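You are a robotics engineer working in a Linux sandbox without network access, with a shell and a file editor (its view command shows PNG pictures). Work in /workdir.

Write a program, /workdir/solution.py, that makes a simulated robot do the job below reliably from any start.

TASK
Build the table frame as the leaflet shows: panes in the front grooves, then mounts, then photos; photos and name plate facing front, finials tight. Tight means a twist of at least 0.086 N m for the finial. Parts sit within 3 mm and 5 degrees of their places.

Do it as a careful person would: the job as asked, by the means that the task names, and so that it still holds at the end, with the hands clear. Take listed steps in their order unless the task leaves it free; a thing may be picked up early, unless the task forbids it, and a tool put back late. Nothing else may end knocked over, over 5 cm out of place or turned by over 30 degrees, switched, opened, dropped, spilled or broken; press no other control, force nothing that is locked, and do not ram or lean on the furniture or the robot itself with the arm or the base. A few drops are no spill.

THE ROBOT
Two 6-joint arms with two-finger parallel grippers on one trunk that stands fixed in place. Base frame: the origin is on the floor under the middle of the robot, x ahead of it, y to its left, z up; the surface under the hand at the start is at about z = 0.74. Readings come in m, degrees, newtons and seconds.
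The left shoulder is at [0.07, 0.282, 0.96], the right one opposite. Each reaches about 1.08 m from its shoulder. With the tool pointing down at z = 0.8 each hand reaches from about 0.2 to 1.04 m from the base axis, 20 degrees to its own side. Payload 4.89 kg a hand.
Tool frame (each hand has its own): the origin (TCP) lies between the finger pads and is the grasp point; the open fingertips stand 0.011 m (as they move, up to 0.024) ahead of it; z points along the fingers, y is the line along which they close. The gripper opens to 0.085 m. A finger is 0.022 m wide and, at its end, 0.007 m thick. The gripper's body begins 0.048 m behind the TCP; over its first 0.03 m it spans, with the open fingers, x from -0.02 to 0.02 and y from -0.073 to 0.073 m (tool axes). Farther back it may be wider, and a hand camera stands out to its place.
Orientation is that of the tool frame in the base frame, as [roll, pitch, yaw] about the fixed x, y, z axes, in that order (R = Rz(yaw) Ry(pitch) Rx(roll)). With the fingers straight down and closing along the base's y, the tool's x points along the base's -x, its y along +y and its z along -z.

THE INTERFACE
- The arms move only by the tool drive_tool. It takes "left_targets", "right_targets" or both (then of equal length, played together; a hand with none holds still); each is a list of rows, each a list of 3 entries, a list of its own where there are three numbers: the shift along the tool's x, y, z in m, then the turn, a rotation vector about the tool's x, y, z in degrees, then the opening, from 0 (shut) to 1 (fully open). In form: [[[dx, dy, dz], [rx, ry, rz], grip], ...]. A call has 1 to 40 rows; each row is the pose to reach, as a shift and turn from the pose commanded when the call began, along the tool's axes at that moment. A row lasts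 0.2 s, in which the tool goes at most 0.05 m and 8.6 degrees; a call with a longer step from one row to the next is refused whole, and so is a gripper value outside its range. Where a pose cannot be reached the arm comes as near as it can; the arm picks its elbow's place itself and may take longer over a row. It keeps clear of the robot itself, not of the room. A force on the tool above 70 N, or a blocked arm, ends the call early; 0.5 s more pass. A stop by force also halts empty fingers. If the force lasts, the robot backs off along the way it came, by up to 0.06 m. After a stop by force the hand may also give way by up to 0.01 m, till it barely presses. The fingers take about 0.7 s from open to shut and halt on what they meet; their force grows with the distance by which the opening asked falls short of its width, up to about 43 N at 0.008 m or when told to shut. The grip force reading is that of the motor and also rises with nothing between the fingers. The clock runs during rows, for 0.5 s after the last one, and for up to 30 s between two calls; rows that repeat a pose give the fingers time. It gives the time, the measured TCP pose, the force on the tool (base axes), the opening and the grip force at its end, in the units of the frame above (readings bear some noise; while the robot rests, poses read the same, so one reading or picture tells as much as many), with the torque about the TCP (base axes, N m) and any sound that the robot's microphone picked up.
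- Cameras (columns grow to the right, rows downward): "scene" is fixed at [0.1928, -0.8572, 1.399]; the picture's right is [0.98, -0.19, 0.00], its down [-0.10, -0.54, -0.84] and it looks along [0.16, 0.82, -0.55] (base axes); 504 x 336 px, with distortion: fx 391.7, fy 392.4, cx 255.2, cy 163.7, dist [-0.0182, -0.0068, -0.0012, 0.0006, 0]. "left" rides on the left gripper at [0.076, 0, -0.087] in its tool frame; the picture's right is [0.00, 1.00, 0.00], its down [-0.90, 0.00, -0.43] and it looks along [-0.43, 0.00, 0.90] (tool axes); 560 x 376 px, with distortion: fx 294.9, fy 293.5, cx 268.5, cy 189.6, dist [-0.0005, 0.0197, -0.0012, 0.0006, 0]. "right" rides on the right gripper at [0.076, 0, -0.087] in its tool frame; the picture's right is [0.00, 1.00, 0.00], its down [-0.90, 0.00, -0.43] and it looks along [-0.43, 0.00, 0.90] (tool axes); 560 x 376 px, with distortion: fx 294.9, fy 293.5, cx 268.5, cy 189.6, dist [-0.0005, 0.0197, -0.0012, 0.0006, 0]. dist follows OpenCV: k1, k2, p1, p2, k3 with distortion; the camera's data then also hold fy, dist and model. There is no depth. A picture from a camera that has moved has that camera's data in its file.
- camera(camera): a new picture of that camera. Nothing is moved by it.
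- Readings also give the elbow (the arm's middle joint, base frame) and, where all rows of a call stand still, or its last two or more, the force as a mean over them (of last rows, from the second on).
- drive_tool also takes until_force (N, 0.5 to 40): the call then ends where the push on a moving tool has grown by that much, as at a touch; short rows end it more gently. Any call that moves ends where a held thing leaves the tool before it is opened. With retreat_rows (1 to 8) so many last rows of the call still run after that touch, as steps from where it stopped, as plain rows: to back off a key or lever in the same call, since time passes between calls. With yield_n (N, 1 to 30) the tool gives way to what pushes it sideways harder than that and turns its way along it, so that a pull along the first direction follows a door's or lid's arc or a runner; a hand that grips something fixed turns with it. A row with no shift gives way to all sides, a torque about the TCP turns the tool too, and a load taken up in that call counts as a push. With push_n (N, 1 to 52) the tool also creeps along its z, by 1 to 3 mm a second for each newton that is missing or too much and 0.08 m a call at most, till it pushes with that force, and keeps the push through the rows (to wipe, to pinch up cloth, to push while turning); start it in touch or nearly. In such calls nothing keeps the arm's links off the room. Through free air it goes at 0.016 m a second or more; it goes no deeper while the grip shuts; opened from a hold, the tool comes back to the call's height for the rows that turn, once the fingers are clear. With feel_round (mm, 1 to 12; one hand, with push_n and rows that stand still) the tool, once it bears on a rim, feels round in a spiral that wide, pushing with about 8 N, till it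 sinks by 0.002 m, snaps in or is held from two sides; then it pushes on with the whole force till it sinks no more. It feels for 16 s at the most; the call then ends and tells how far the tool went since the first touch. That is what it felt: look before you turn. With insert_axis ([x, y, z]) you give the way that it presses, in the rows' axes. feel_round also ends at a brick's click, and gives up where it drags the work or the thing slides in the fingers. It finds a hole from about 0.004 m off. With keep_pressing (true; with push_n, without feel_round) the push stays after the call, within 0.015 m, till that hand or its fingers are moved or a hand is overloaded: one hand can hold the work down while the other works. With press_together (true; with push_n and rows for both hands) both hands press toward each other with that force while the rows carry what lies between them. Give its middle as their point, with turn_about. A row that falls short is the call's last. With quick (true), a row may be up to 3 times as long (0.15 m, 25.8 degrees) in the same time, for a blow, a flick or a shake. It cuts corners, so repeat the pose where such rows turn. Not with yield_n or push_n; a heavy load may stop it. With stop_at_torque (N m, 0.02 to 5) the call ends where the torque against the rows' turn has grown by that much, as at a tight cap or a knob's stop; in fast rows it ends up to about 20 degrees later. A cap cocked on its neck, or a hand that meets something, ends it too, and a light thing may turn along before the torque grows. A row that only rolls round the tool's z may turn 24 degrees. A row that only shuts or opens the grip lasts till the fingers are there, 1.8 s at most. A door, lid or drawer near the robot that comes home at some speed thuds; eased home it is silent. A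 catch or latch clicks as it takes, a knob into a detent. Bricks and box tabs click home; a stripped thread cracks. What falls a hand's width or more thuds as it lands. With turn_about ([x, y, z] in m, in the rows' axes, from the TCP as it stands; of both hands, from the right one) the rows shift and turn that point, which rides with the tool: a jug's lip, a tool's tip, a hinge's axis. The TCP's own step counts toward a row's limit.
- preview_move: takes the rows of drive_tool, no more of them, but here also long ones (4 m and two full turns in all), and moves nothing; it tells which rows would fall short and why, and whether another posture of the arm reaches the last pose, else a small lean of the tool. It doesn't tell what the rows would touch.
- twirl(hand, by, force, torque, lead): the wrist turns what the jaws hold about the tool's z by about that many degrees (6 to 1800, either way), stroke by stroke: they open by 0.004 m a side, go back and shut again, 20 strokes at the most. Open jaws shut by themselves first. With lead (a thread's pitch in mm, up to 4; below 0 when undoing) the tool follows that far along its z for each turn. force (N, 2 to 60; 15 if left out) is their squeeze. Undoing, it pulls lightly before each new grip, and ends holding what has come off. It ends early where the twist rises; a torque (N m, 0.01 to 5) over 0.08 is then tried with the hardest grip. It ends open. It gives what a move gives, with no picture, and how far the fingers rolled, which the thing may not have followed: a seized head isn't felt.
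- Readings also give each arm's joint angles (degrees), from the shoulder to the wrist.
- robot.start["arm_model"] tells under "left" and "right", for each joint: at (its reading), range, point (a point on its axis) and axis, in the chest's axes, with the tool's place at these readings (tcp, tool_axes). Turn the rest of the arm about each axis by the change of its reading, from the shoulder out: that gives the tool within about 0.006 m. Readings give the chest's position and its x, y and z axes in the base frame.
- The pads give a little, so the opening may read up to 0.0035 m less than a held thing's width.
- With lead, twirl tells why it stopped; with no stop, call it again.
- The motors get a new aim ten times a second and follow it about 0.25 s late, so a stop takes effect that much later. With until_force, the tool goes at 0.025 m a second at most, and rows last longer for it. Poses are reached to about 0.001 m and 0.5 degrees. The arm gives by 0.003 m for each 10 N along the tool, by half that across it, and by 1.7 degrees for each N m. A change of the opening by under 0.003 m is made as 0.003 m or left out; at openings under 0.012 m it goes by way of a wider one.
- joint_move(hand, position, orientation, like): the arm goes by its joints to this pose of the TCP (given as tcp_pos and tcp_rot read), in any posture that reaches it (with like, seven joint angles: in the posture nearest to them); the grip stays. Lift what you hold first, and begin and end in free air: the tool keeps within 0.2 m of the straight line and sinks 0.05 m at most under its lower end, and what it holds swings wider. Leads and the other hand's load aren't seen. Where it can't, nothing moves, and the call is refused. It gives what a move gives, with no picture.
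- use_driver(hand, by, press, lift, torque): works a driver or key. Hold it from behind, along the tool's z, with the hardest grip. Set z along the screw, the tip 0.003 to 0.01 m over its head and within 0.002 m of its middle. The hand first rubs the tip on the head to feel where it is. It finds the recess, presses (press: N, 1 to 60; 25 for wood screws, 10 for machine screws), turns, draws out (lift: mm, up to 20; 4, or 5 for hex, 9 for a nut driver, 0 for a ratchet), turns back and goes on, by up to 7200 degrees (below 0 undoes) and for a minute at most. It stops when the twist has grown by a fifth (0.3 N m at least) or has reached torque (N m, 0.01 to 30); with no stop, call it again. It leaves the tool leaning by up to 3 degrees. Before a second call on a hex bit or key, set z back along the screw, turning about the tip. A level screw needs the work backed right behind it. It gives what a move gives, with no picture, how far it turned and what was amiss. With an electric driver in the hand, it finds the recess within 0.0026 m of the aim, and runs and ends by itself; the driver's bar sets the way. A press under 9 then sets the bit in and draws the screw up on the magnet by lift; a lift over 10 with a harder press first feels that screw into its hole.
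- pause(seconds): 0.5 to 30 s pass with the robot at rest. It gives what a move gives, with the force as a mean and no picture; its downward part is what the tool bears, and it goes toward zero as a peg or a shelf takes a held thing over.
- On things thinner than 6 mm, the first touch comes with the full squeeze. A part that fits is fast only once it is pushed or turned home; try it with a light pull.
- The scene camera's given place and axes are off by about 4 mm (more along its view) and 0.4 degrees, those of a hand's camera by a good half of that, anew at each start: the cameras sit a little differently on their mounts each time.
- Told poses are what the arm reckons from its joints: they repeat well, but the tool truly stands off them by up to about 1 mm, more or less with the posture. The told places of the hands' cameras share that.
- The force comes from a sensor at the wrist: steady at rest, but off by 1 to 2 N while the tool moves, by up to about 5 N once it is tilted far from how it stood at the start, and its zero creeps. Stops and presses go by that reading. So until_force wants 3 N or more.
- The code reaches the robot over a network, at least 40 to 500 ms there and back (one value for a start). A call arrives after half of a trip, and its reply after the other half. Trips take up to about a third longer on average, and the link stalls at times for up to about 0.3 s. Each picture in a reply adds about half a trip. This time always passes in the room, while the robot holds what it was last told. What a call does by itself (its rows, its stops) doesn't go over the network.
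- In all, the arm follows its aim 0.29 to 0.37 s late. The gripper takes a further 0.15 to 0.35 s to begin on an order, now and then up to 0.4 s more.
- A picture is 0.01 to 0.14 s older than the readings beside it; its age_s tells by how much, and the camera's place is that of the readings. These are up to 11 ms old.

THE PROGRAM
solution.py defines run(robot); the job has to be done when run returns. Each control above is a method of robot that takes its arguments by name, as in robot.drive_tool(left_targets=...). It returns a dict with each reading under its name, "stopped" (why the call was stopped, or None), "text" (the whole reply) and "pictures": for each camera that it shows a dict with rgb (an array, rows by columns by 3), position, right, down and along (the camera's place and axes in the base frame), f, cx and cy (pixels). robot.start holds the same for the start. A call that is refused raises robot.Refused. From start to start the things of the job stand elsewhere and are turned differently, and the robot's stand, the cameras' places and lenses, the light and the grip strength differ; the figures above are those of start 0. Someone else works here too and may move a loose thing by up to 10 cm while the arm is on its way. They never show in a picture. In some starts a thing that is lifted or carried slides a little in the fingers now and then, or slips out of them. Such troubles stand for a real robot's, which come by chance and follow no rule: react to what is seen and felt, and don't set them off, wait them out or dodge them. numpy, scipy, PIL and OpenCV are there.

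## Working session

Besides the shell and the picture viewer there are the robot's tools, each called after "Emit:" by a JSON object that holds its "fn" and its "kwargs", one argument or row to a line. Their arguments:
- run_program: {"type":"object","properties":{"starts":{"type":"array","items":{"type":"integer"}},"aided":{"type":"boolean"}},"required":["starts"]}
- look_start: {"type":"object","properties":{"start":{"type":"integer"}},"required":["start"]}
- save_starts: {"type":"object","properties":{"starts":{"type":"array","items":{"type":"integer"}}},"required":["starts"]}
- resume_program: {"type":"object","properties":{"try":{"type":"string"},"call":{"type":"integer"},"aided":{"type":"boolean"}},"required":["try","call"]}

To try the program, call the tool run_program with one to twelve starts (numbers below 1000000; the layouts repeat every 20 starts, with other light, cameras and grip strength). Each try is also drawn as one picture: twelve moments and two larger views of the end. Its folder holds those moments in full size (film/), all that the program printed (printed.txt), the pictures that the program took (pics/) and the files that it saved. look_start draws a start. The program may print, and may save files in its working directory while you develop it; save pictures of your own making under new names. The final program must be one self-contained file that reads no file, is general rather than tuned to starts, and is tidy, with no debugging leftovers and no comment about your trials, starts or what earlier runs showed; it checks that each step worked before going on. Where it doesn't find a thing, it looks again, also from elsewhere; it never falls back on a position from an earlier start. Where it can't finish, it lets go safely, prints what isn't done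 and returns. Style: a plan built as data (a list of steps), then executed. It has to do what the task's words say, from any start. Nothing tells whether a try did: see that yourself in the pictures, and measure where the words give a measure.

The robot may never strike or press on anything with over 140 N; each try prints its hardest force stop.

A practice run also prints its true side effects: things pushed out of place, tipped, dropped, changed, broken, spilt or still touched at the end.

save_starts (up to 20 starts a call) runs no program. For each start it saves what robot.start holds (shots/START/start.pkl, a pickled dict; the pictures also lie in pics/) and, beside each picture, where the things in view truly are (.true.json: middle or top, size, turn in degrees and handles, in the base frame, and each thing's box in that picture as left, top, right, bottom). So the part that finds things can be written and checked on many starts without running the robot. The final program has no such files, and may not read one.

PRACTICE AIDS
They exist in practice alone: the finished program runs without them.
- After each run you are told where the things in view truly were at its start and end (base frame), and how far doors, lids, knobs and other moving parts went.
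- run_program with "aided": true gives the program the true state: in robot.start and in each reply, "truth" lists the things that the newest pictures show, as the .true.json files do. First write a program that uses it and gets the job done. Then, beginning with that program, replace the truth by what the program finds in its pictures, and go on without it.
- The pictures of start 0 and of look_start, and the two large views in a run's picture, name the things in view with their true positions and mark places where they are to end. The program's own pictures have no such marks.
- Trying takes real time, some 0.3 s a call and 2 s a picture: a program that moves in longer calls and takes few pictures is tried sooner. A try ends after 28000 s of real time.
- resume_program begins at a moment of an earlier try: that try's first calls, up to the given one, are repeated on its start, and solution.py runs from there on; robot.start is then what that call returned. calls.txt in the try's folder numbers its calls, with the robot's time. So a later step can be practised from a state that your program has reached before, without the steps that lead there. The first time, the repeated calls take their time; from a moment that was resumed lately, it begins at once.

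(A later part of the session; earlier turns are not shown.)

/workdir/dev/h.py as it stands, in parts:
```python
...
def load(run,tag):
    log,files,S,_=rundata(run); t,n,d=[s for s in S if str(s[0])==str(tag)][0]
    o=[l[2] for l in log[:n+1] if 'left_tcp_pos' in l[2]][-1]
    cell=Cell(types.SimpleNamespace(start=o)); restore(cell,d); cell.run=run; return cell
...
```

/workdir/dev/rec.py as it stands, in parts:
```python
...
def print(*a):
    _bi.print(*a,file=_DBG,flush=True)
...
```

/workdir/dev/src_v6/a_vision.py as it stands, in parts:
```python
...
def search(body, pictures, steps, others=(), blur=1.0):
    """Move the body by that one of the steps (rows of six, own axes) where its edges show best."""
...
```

Emit:
{"fn": "run_program", "kwargs": {
  "starts": [216,217,218,219,220,221,222,223,224,225,226,227]
}}

```text
start 216: the program ran to its end; ended at 1694 s after 558 calls; force stops 0; side effects: none; picture: runs/024_start216/film.png
truly, at the start (base frame, m): end post middle [0.317, 0.2, 0.835], turned -90.0 degrees; double grooved post middle [0.417, 0.2, 0.835], turned -90.0 degrees; double grooved post middle [0.417, -0.3, 0.835], turned -90.0 degrees; end post middle [0.317, -0.3, 0.835], turned -90.0 degrees; small pane middle [0.302, 0.315, 0.815], turned -90.0 degrees; small window mount middle [0.562, 0.315, 0.815], turned -90.0 degrees; hill photo middle [0.417, -0.422, 0.815], turned -90.0 degrees; small pane middle [0.387, 0.315, 0.815], turned -90.0 degrees; small window mount middle [0.562, 0.195, 0.815], turned -90.0 degrees; boat photo middle [0.532, -0.408, 0.815], turned -90.0 degrees; small pane middle [0.472, 0.315, 0.815], turned -90.0 degrees; small window mount middle [0.562, -0.29, 0.815], turned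 -90.0 degrees; sunset photo middle [0.302, -0.408, 0.815], turned -90.0 degrees; top rail middle [0.381, -0.082, 0.758], turned 85.0 degrees; name plate middle [0.299, -0.05, 0.767], turned -90.0 degrees; finial middle [0.288, 0.134, 0.762], turned 137.0 degrees
truly, at the end (base frame, m): end post middle [0.462, 0.102, 0.845], turned -91.0 degrees; double grooved post middle [0.462, 0.0, 0.845], turned -91.0 degrees; double grooved post middle [0.462, -0.101, 0.845], turned -92.0 degrees; end post middle [0.462, -0.202, 0.845], turned 88.0 degrees; small pane middle [0.455, -0.152, 0.845], turned -90.0 degrees; small window mount middle [0.462, -0.152, 0.845], turned -90.0 degrees; hill photo middle [0.469, 0.05, 0.845], turned -90.0 degrees; small pane middle [0.455, -0.051, 0.845], turned -90.0 degrees; small window mount middle [0.462, 0.051, 0.845], turned -90.0 degrees; boat photo middle [0.469, -0.051, 0.845], turned -90.0 degrees; small pane middle [0.456, 0.051, 0.845], turned -90.0 degrees; small window mount middle [0.462, -0.05, 0.845], turned -90.0 degrees; sunset photo middle [0.468, -0.152, 0.845], turned -90.0 degrees; top rail middle [0.462, -0.05, 0.916], turned 90.0 degrees; name plate middle [0.434, -0.05, 0.788], turned -90.0 degrees; finial middle [0.462, 0.102, 0.935], turned 143.0 degrees

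start 217: the program ran to its end; ended at 1654 s after 539 calls; force stops 0; side effects: none; picture: runs/024_start217/film.png
truly, at the start (base frame, m): end post middle [0.317, 0.2, 0.835], turned -90.0 degrees; double grooved post middle [0.417, 0.2, 0.835], turned -90.0 degrees; double grooved post middle [0.417, -0.3, 0.835], turned -90.0 degrees; end post middle [0.317, -0.3, 0.835], turned -90.0 degrees; small pane middle [0.302, 0.315, 0.815], turned -90.0 degrees; small window mount middle [0.562, 0.315, 0.815], turned -90.0 degrees; hill photo middle [0.417, -0.422, 0.815], turned -90.0 degrees; small pane middle [0.387, 0.315, 0.815], turned -90.0 degrees; small window mount middle [0.562, 0.195, 0.815], turned -90.0 degrees; boat photo middle [0.532, -0.408, 0.815], turned -90.0 degrees; small pane middle [0.472, 0.315, 0.815], turned -90.0 degrees; small window mount middle [0.562, -0.29, 0.815], turned -90.0 degrees; sunset photo middle [0.302, -0.408, 0.815], turned -90.0 degrees; top rail middle [0.359, -0.05, 0.758], turned -90.0 degrees; name plate middle [0.299, -0.05, 0.767], turned -90.0 degrees; finial middle [0.299, 0.09, 0.765], turned -90.0 degrees
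truly, at the end (base frame, m): end post middle [0.462, 0.102, 0.845], turned -92.0 degrees; double grooved post middle [0.462, 0.001, 0.845], turned -92.0 degrees; double grooved post middle [0.462, -0.101, 0.845], turned -92.0 degrees; end post middle [0.462, -0.202, 0.845], turned 88.0 degrees; small pane middle [0.456, -0.152, 0.845], turned -90.0 degrees; small window mount middle [0.462, -0.152, 0.845], turned -90.0 degrees; hill photo middle [0.469, 0.051, 0.845], turned -90.0 degrees; small pane middle [0.456, -0.05, 0.845], turned -89.0 degrees; small window mount middle [0.462, 0.052, 0.845], turned -90.0 degrees; boat photo middle [0.468, -0.05, 0.845], turned -90.0 degrees; small pane middle [0.456, 0.052, 0.845], turned -90.0 degrees; small window mount middle [0.462, -0.05, 0.845], turned -89.0 degrees; sunset photo middle [0.469, -0.152, 0.845], turned -90.0 degrees; top rail middle [0.462, -0.051, 0.916], turned -90.0 degrees; name plate middle [0.435, -0.05, 0.788], turned -90.0 degrees; finial middle [0.462, 0.102, 0.935], turned -60.0 degrees

start 218: the program ran to its end; ended at 1716 s after 568 calls; force stops 0; side effects: none; picture: runs/024_start218/film.png
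truly, at the start (base frame, m): end post middle [0.317, 0.2, 0.835], turned -90.0 degrees; double grooved post middle [0.417, 0.2, 0.835], turned -90.0 degrees; double grooved post middle [0.417, -0.3, 0.835], turned -90.0 degrees; end post middle [0.317, -0.3, 0.835], turned -90.0 degrees; small pane middle [0.302, 0.315, 0.815], turned -90.0 degrees; small window mount middle [0.562, 0.315, 0.815], turned -90.0 degrees; hill photo middle [0.417, -0.422, 0.815], turned -90.0 degrees; small pane middle [0.387, 0.315, 0.815], turned -90.0 degrees; small window mount middle [0.562, 0.195, 0.815], turned -90.0 degrees; boat photo middle [0.532, -0.408, 0.815], turned -90.0 degrees; small pane middle [0.472, 0.315, 0.815], turned -90.0 degrees; small window mount middle [0.562, -0.29, 0.815], turned -90.0 degrees; sunset photo middle [0.302, -0.408, 0.815], turned -90.0 degrees; top rail middle [0.389, -0.044, 0.758], turned 89.0 degrees; name plate middle [0.299, -0.05, 0.767], turned -90.0 degrees; finial middle [0.288, 0.075, 0.762], turned -121.0 degrees
truly, at the end (base frame, m): end post middle [0.462, 0.102, 0.845], turned -92.0 degrees; double grooved post middle [0.462, 0.001, 0.845], turned -92.0 degrees; double grooved post middle [0.462, -0.101, 0.845], turned -90.0 degrees; end post middle [0.462, -0.202, 0.845], turned 88.0 degrees; small pane middle [0.455, -0.152, 0.845], turned -90.0 degrees; small window mount middle [0.462, -0.152, 0.845], turned -90.0 degrees; hill photo middle [0.469, 0.051, 0.845], turned -90.0 degrees; small pane middle [0.455, -0.05, 0.845], turned -89.0 degrees; small window mount middle [0.462, 0.051, 0.845], turned -90.0 degrees; boat photo middle [0.469, -0.051, 0.845], turned -89.0 degrees; small pane middle [0.455,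 0.051, 0.845], turned -90.0 degrees; small window mount middle [0.462, -0.05, 0.845], turned -89.0 degrees; sunset photo middle [0.469, -0.152, 0.845], turned -90.0 degrees; top rail middle [0.462, -0.051, 0.916], turned 90.0 degrees; name plate middle [0.434, -0.05, 0.788], turned -90.0 degrees; finial middle [0.462, 0.102, 0.935], turned -58.0 degrees

start 219: the program ran to its end; ended at 1770 s after 569 calls; force stops 0; side effects: none; picture: runs/024_start219/film.png
truly, at the start (base frame, m): end post middle [0.317, 0.2, 0.835], turned -90.0 degrees; double grooved post middle [0.417, 0.2, 0.835], turned -90.0 degrees; double grooved post middle [0.417, -0.3, 0.835], turned -90.0 degrees; end post middle [0.317, -0.3, 0.835], turned -90.0 degrees; small pane middle [0.302, 0.315, 0.815], turned -90.0 degrees; small window mount middle [0.562, 0.315, 0.815], turned -90.0 degrees; hill photo middle [0.417, -0.422, 0.815], turned -90.0 degrees; small pane middle [0.387, 0.315, 0.815], turned -90.0 degrees; small window mount middle [0.562, 0.195, 0.815], turned -90.0 degrees; boat photo middle [0.532, -0.408, 0.815], turned -90.0 degrees; small pane middle [0.472, 0.315, 0.815], turned -90.0 degrees; small window mount middle [0.562, -0.29, 0.815], turned -90.0 degrees; sunset photo middle [0.302, -0.408, 0.815], turned -90.0 degrees; top rail middle [0.361, -0.009, 0.758], turned -86.0 degrees; name plate middle [0.299, -0.05, 0.767], turned -90.0 degrees; finial middle [0.294, 0.163, 0.762], turned -175.0 degrees
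truly, at the end (base frame, m): end post middle [0.463, 0.102, 0.845], turned -92.0 degrees; double grooved post middle [0.462, 0.001, 0.845], turned -92.0 degrees; double grooved post middle [0.462, -0.101, 0.845], turned -92.0 degrees; end post middle [0.462, -0.202, 0.845], turned 88.0 degrees; small pane middle [0.455, -0.152, 0.845], turned -90.0 degrees; small window mount middle [0.463, -0.151, 0.845], turned -90.0 degrees; hill photo middle [0.469, 0.051, 0.845], turned -90.0 degrees; small pane middle [0.456, -0.05, 0.845], turned -89.0 degrees; small window mount middle [0.463, 0.052, 0.845], turned -90.0 degrees; boat photo middle [0.469, -0.05, 0.845], turned -89.0 degrees; small pane middle [0.456, 0.052, 0.845], turned -90.0 degrees; small window mount middle [0.463, -0.05, 0.845], turned -89.0 degrees; sunset photo middle [0.469, -0.152, 0.845], turned -90.0 degrees; top rail middle [0.463, -0.049, 0.916], turned -90.0 degrees; name plate middle [0.434, -0.05, 0.788], turned -90.0 degrees; finial middle [0.463, 0.102, 0.935], turned 137.0 degrees

start 220: the program ran to its end; ended at 1830 s after 607 calls; force stops 0; side effects: none; picture: runs/024_start220/film.png
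truly, at the start (base frame, m): end post middle [0.317, 0.2, 0.835], turned -90.0 degrees; double grooved post middle [0.417, 0.2, 0.835], turned -90.0 degrees; double grooved post middle [0.417, -0.3, 0.835], turned -90.0 degrees; end post middle [0.317, -0.3, 0.835], turned -90.0 degrees; small pane middle [0.302, 0.315, 0.815], turned -90.0 degrees; small window mount middle [0.562, 0.315, 0.815], turned -90.0 degrees; hill photo middle [0.417, -0.422, 0.815], turned -90.0 degrees; small pane middle [0.387, 0.315, 0.815], turned -90.0 degrees; small window mount middle [0.562, 0.195, 0.815], turned -90.0 degrees; boat photo middle [0.532, -0.408, 0.815], turned -90.0 degrees; small pane middle [0.472, 0.315, 0.815], turned -90.0 degrees; small window mount middle [0.562, -0.29, 0.815], turned -90.0 degrees; sunset photo middle [0.302, -0.408, 0.815], turned -90.0 degrees; top rail middle [0.359, -0.05, 0.758], turned -90.0 degrees; name plate middle [0.299, -0.05, 0.767], turned -90.0 degrees; finial middle [0.299, 0.09, 0.765], turned -90.0 degrees
truly, at the end (base frame, m): end post middle [0.462, 0.102, 0.845], turned -92.0 degrees; double grooved post middle [0.462, 0.001, 0.845], turned -92.0 degrees; double grooved post middle [0.462, -0.101, 0.845], turned -91.0 degrees; end post middle [0.462, -0.202, 0.845], turned 88.0 degrees; small pane middle [0.455, -0.152, 0.846], turned -90.0 degrees; small window mount middle [0.462, -0.152, 0.846], turned -90.0 degrees; hill photo middle [0.469, 0.051, 0.845], turned -90.0 degrees; small pane middle [0.455, -0.05, 0.845], turned -89.0 degrees; small window mount middle [0.462, 0.051, 0.845], turned -90.0 degrees; boat photo middle [0.469, -0.05, 0.845], turned -90.0 degrees; small pane middle [0.456, 0.052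, 0.845], turned -90.0 degrees; small window mount middle [0.462, -0.05, 0.845], turned -90.0 degrees; sunset photo middle [0.469, -0.152, 0.846], turned -90.0 degrees; top rail middle [0.462, -0.05, 0.916], turned -90.0 degrees; name plate middle [0.435, -0.05, 0.788], turned -90.0 degrees; finial middle [0.462, 0.102, 0.935], turned -63.0 degrees

start 221: the program ran to its end; ended at 1917 s after 690 calls; force stops 0; side effects: none; picture: runs/024_start221/film.png
truly, at the start (base frame, m): end post middle [0.317, 0.2, 0.835], turned -90.0 degrees; double grooved post middle [0.417, 0.2, 0.835], turned -90.0 degrees; double grooved post middle [0.417, -0.3, 0.835], turned -90.0 degrees; end post middle [0.317, -0.3, 0.835], turned -90.0 degrees; small window mount middle [0.562, 0.315, 0.815], turned -90.0 degrees; hill photo middle [0.417, -0.422, 0.815], turned -90.0 degrees; small pane middle [0.387, 0.315, 0.815], turned -90.0 degrees; small window mount middle [0.562, 0.195, 0.815], turned -90.0 degrees; boat photo middle [0.532, -0.408, 0.815], turned -90.0 degrees; small pane middle [0.472, 0.315, 0.815], turned -90.0 degrees; small window mount middle [0.562, -0.29, 0.815], turned -90.0 degrees; sunset photo middle [0.302, -0.408, 0.815], turned -90.0 degrees; top rail middle [0.359, -0.05, 0.758], turned -90.0 degrees; name plate middle [0.299, -0.05, 0.767], turned -90.0 degrees; finial middle [0.287, 0.128, 0.762], turned 1.0 degrees; finial middle [0.293, 0.054, 0.762], turned -40.0 degrees
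truly, at the end (base frame, m): end post middle [0.462, 0.102, 0.845], turned -93.0 degrees; double grooved post middle [0.462, 0.001, 0.845], turned -92.0 degrees; double grooved post middle [0.462, -0.1, 0.845], turned -92.0 degrees; end post middle [0.462, -0.202, 0.845], turned 87.0 degrees; small pane middle [0.455, -0.15, 0.845], turned -90.0 degrees; small window mount middle [0.462, -0.152, 0.845], turned -90.0 degrees; hill photo middle [0.469, 0.052, 0.845], turned -90.0 degrees; small pane middle [0.455, -0.05, 0.845], turned -90.0 degrees; small window mount middle [0.463, 0.052, 0.845], turned -90.0 degrees; boat photo middle [0.469, -0.051, 0.845], turned -90.0 degrees; small pane middle [0.456, 0.052, 0.845], turned -90.0 degrees; small window mount middle [0.462, -0.05, 0.845], turned -90.0 degrees; sunset photo middle [0.468, -0.151, 0.845], turned -90.0 degrees; top rail middle [0.461, -0.049, 0.916], turned -90.0 degrees; name plate middle [0.434, -0.05, 0.788], turned -90.0 degrees; finial middle [0.462, 0.102, 0.935], turned 126.0 degrees

start 222: the program ran to its end; ended at 1733 s after 538 calls; force stops 0; side effects: none; picture: runs/024_start222/film.png
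truly, at the start (base frame, m): end post middle [0.317, 0.15, 0.835], turned -90.0 degrees; double grooved post middle [0.417, 0.15, 0.835], turned -90.0 degrees; double grooved post middle [0.417, -0.35, 0.835], turned -90.0 degrees; end post middle [0.317, -0.35, 0.835], turned -90.0 degrees; small pane middle [0.302, 0.265, 0.815], turned -90.0 degrees; small window mount middle [0.562, 0.265, 0.815], turned -90.0 degrees; hill photo middle [0.417, -0.472, 0.815], turned -90.0 degrees; small pane middle [0.387, 0.265, 0.815], turned -90.0 degrees; small window mount middle [0.562, 0.145, 0.815], turned -90.0 degrees; boat photo middle [0.532, -0.458, 0.815], turned -90.0 degrees; small pane middle [0.472, 0.265, 0.815], turned -90.0 degrees; small window mount middle [0.562, -0.34, 0.815], turned -90.0 degrees; sunset photo middle [0.302, -0.458, 0.815], turned -90.0 degrees; top rail middle [0.359, -0.1, 0.758], turned -90.0 degrees; name plate middle [0.299, -0.1, 0.767], turned -90.0 degrees; finial middle [0.299, 0.04, 0.765], turned -90.0 degrees
truly, at the end (base frame, m): end post middle [0.462, 0.052, 0.845], turned -92.0 degrees; double grooved post middle [0.462, -0.05, 0.845], turned -92.0 degrees; double grooved post middle [0.462, -0.151, 0.845], turned -92.0 degrees; end post middle [0.462, -0.252, 0.845], turned 88.0 degrees; small pane middle [0.455, -0.202, 0.845], turned -90.0 degrees; small window mount middle [0.462, -0.201, 0.845], turned -90.0 degrees; hill photo middle [0.469, 0.0, 0.845], turned -90.0 degrees; small pane middle [0.455, -0.1, 0.845], turned -90.0 degrees; small window mount middle [0.462, 0.001, 0.845], turned -90.0 degrees; boat photo middle [0.468, -0.1, 0.845], turned -90.0 degrees; small pane middle [0.456, 0.001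, 0.845], turned -90.0 degrees; small window mount middle [0.462, -0.1, 0.845], turned -90.0 degrees; sunset photo middle [0.468, -0.201, 0.845], turned -89.0 degrees; top rail middle [0.462, -0.1, 0.916], turned -90.0 degrees; name plate middle [0.434, -0.1, 0.788], turned -90.0 degrees; finial middle [0.462, 0.052, 0.935], turned -60.0 degrees

start 223: the program ran to its end; ended at 1871 s after 669 calls; force stops 0; side effects: none; picture: runs/024_start223/film.png
truly, at the start (base frame, m): end post middle [0.317, 0.2, 0.835], turned -90.0 degrees; double grooved post middle [0.417, 0.2, 0.835], turned -90.0 degrees; double grooved post middle [0.417, -0.3, 0.835], turned -90.0 degrees; end post middle [0.317, -0.3, 0.835], turned -90.0 degrees; small pane middle [0.302, 0.315, 0.815], turned -90.0 degrees; small window mount middle [0.562, 0.315, 0.815], turned -90.0 degrees; hill photo middle [0.417, -0.422, 0.815], turned -90.0 degrees; small pane middle [0.387, 0.315, 0.815], turned -90.0 degrees; small window mount middle [0.562, 0.195, 0.815], turned -90.0 degrees; boat photo middle [0.532, -0.408, 0.815], turned -90.0 degrees; small pane middle [0.472, 0.315, 0.815], turned -90.0 degrees; small window mount middle [0.562, -0.29, 0.815], turned -90.0 degrees; sunset photo middle [0.302, -0.408, 0.815], turned -90.0 degrees; top rail middle [0.359, -0.05, 0.758], turned -90.0 degrees; name plate middle [0.299, -0.05, 0.767], turned -90.0 degrees; finial middle [0.299, 0.09, 0.765], turned -90.0 degrees
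truly, at the end (base frame, m): end post middle [0.462, 0.101, 0.845], turned -92.0 degrees; double grooved post middle [0.462, 0.0, 0.845], turned -92.0 degrees; double grooved post middle [0.462, -0.101, 0.845], turned -91.0 degrees; end post middle [0.462, -0.203, 0.845], turned 88.0 degrees; small pane middle [0.455, -0.152, 0.845], turned -90.0 degrees; small window mount middle [0.462, -0.152, 0.845], turned 90.0 degrees; hill photo middle [0.469, 0.051, 0.845], turned -90.0 degrees; small pane middle [0.455, -0.051, 0.845], turned -89.0 degrees; small window mount middle [0.462, 0.051, 0.845], turned -90.0 degrees; boat photo middle [0.469, -0.051, 0.845], turned -89.0 degrees; small pane middle [0.455, 0.051, 0.845], turned -90.0 degrees; small window mount middle [0.462, -0.05, 0.845], turned -89.0 degrees; sunset photo middle [0.469, -0.153, 0.845], turned -90.0 degrees; top rail middle [0.462, -0.05, 0.916], turned -90.0 degrees; name plate middle [0.434, -0.051, 0.788], turned -90.0 degrees; finial middle [0.462, 0.101, 0.935], turned -63.0 degrees

start 224: the program ran to its end; ended at 1991 s after 661 calls; force stops 0; side effects: none; picture: runs/024_start224/film.png
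truly, at the start (base frame, m): end post middle [0.317, 0.2, 0.835], turned -90.0 degrees; double grooved post middle [0.417, 0.2, 0.835], turned -90.0 degrees; double grooved post middle [0.417, -0.3, 0.835], turned -90.0 degrees; end post middle [0.317, -0.3, 0.835], turned -90.0 degrees; small pane middle [0.302, 0.315, 0.815], turned -90.0 degrees; small window mount middle [0.562, 0.315, 0.815], turned -90.0 degrees; hill photo middle [0.417, -0.422, 0.815], turned -90.0 degrees; small pane middle [0.387, 0.315, 0.815], turned -90.0 degrees; small window mount middle [0.562, 0.195, 0.815], turned -90.0 degrees; boat photo middle [0.532, -0.408, 0.815], turned -90.0 degrees; small pane middle [0.472, 0.315, 0.815], turned -90.0 degrees; small window mount middle [0.562, -0.29, 0.815], turned -90.0 degrees; sunset photo middle [0.302, -0.408, 0.815], turned -90.0 degrees; top rail middle [0.385, -0.013, 0.758], turned 94.0 degrees; name plate middle [0.299, -0.05, 0.767], turned -90.0 degrees; finial middle [0.304, 0.153, 0.762], turned 112.0 degrees
truly, at the end (base frame, m): end post middle [0.462, 0.101, 0.845], turned -92.0 degrees; double grooved post middle [0.462, 0.0, 0.845], turned -91.0 degrees; double grooved post middle [0.462, -0.101, 0.845], turned -92.0 degrees; end post middle [0.462, -0.202, 0.845], turned 88.0 degrees; small pane middle [0.456, -0.151, 0.845], turned -90.0 degrees; small window mount middle [0.462, -0.151, 0.845], turned -90.0 degrees; hill photo middle [0.469, 0.051, 0.845], turned -90.0 degrees; small pane middle [0.456, -0.051, 0.845], turned -90.0 degrees; small window mount middle [0.463, 0.051, 0.845], turned -90.0 degrees; boat photo middle [0.469, -0.051, 0.845], turned -90.0 degrees; small pane middle [0.456, 0.051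, 0.845], turned -90.0 degrees; small window mount middle [0.462, -0.051, 0.845], turned -90.0 degrees; sunset photo middle [0.468, -0.151, 0.845], turned -90.0 degrees; top rail middle [0.461, -0.049, 0.916], turned 90.0 degrees; name plate middle [0.434, -0.051, 0.788], turned -90.0 degrees

start 225: the program ran to its end; ended at 1812 s after 570 calls; force stops 0; side effects: none; picture: runs/024_start225/film.png
truly, at the start (base frame, m): end post middle [0.317, 0.2, 0.835], turned -90.0 degrees; double grooved post middle [0.417, 0.2, 0.835], turned -90.0 degrees; double grooved post middle [0.417, -0.3, 0.835], turned -90.0 degrees; end post middle [0.317, -0.3, 0.835], turned -90.0 degrees; small pane middle [0.302, 0.315, 0.815], turned -90.0 degrees; small window mount middle [0.562, 0.315, 0.815], turned -90.0 degrees; hill photo middle [0.417, -0.422, 0.815], turned -90.0 degrees; small pane middle [0.387, 0.315, 0.815], turned -90.0 degrees; small window mount middle [0.562, 0.195, 0.815], turned -90.0 degrees; boat photo middle [0.532, -0.408, 0.815], turned -90.0 degrees; small pane middle [0.472, 0.315, 0.815], turned -90.0 degrees; small window mount middle [0.562, -0.29, 0.815], turned -90.0 degrees; sunset photo middle [0.302, -0.408, 0.815], turned -90.0 degrees; top rail middle [0.363, -0.022, 0.758], turned -92.0 degrees; name plate middle [0.299, -0.05, 0.767], turned -90.0 degrees; finial middle [0.314, 0.117, 0.762], turned 114.0 degrees
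truly, at the end (base frame, m): end post middle [0.462, 0.102, 0.845], turned -92.0 degrees; double grooved post middle [0.462, 0.001, 0.845], turned -91.0 degrees; double grooved post middle [0.463, -0.101, 0.845], turned -90.0 degrees; end post middle [0.462, -0.202, 0.845], turned 88.0 degrees; small pane middle [0.455, -0.152, 0.845], turned -90.0 degrees; small window mount middle [0.462, -0.15, 0.845], turned -90.0 degrees; hill photo middle [0.469, 0.052, 0.845], turned -90.0 degrees; small pane middle [0.456, -0.05, 0.845], turned -90.0 degrees; small window mount middle [0.462, 0.052, 0.845], turned -90.0 degrees; boat photo middle [0.469, -0.051, 0.845], turned -90.0 degrees; small pane middle [0.456, 0.052, 0.845], turned -90.0 degrees; small window mount middle [0.462, -0.051, 0.845], turned -89.0 degrees; sunset photo middle [0.469, -0.152, 0.845], turned -90.0 degrees; top rail middle [0.463, -0.051, 0.916], turned -90.0 degrees; name plate middle [0.435, -0.05, 0.788], turned -90.0 degrees; finial middle [0.462, 0.102, 0.935], turned 97.0 degrees

start 226: the program ran to its end; ended at 1637 s after 540 calls; force stops 0; side effects: none; picture: runs/024_start226/film.png
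truly, at the start (base frame, m): end post middle [0.317, 0.2, 0.835], turned -90.0 degrees; double grooved post middle [0.417, 0.2, 0.835], turned -90.0 degrees; double grooved post middle [0.417, -0.3, 0.835], turned -90.0 degrees; end post middle [0.317, -0.3, 0.835], turned -90.0 degrees; small pane middle [0.302, 0.315, 0.815], turned -90.0 degrees; small window mount middle [0.562, 0.315, 0.815], turned -90.0 degrees; hill photo middle [0.417, -0.422, 0.815], turned -90.0 degrees; small pane middle [0.387, 0.315, 0.815], turned -90.0 degrees; small window mount middle [0.562, 0.195, 0.815], turned -90.0 degrees; boat photo middle [0.532, -0.408, 0.815], turned -90.0 degrees; small pane middle [0.472, 0.315, 0.815], turned -90.0 degrees; small window mount middle [0.562, -0.29, 0.815], turned -90.0 degrees; sunset photo middle [0.302, -0.408, 0.815], turned -90.0 degrees; top rail middle [0.359, -0.05, 0.758], turned -90.0 degrees; name plate middle [0.299, -0.05, 0.767], turned -90.0 degrees; finial middle [0.299, 0.09, 0.765], turned -90.0 degrees
truly, at the end (base frame, m): end post middle [0.462, 0.102, 0.845], turned -92.0 degrees; double grooved post middle [0.462, 0.0, 0.845], turned -91.0 degrees; double grooved post middle [0.462, -0.101, 0.845], turned -90.0 degrees; end post middle [0.462, -0.202, 0.845], turned 88.0 degrees; small pane middle [0.456, -0.152, 0.845], turned -90.0 degrees; small window mount middle [0.462, -0.152, 0.845], turned -90.0 degrees; hill photo middle [0.469, 0.051, 0.845], turned -90.0 degrees; small pane middle [0.456, -0.051, 0.845], turned -90.0 degrees; small window mount middle [0.463, 0.052, 0.845], turned -90.0 degrees; boat photo middle [0.469, -0.05, 0.845], turned -89.0 degrees; small pane middle [0.455, 0.052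, 0.845], turned -90.0 degrees; small window mount middle [0.462, -0.05, 0.845], turned -89.0 degrees; sunset photo middle [0.469, -0.152, 0.845], turned -90.0 degrees; top rail middle [0.461, -0.051, 0.916], turned -90.0 degrees; name plate middle [0.434, -0.051, 0.788], turned -90.0 degrees; finial middle [0.462, 0.0, 0.935], turned -65.0 degrees

start 227: the program ran to its end; ended at 1999 s after 578 calls; force stops 0; side effects: none; picture: runs/024_start227/film.png
truly, at the start (base frame, m): end post middle [0.317, 0.2, 0.835], turned -90.0 degrees; double grooved post middle [0.417, 0.2, 0.835], turned -90.0 degrees; double grooved post middle [0.417, -0.3, 0.835], turned -90.0 degrees; end post middle [0.317, -0.3, 0.835], turned -90.0 degrees; small pane middle [0.302, 0.315, 0.815], turned -90.0 degrees; small window mount middle [0.562, 0.315, 0.815], turned -90.0 degrees; hill photo middle [0.417, -0.422, 0.815], turned -90.0 degrees; small pane middle [0.387, 0.315, 0.815], turned -90.0 degrees; small window mount middle [0.562, 0.195, 0.815], turned -90.0 degrees; boat photo middle [0.532, -0.408, 0.815], turned -90.0 degrees; small pane middle [0.472, 0.315, 0.815], turned -90.0 degrees; small window mount middle [0.562, -0.29, 0.815], turned -90.0 degrees; sunset photo middle [0.302, -0.408, 0.815], turned -90.0 degrees; top rail middle [0.367, -0.09, 0.758], turned 93.0 degrees; name plate middle [0.299, -0.05, 0.767], turned -90.0 degrees; finial middle [0.304, 0.139, 0.762], turned -144.0 degrees
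truly, at the end (base frame, m): end post middle [0.462, 0.102, 0.845], turned -92.0 degrees; double grooved post middle [0.462, 0.001, 0.845], turned -92.0 degrees; double grooved post middle [0.462, -0.1, 0.845], turned -91.0 degrees; end post middle [0.462, -0.202, 0.845], turned 88.0 degrees; small pane middle [0.455, -0.151, 0.845], turned -90.0 degrees; small window mount middle [0.463, -0.151, 0.846], turned -90.0 degrees; hill photo middle [0.469, 0.051, 0.845], turned -90.0 degrees; small pane middle [0.456, -0.05, 0.845], turned -89.0 degrees; small window mount middle [0.462, 0.051, 0.845], turned -90.0 degrees; boat photo middle [0.469, -0.051, 0.845], turned -89.0 degrees; small pane middle [0.456, 0.052, 0.845], turned -90.0 degrees; small window mount middle [0.462, -0.05, 0.845], turned -89.0 degrees; sunset photo middle [0.469, -0.152, 0.845], turned -90.0 degrees; top rail middle [0.463, -0.05, 0.916], turned 90.0 degrees; name plate middle [0.434, -0.05, 0.788], turned -90.0 degrees; finial middle [0.462, 0.102, 0.935], turned 134.0 degrees
```

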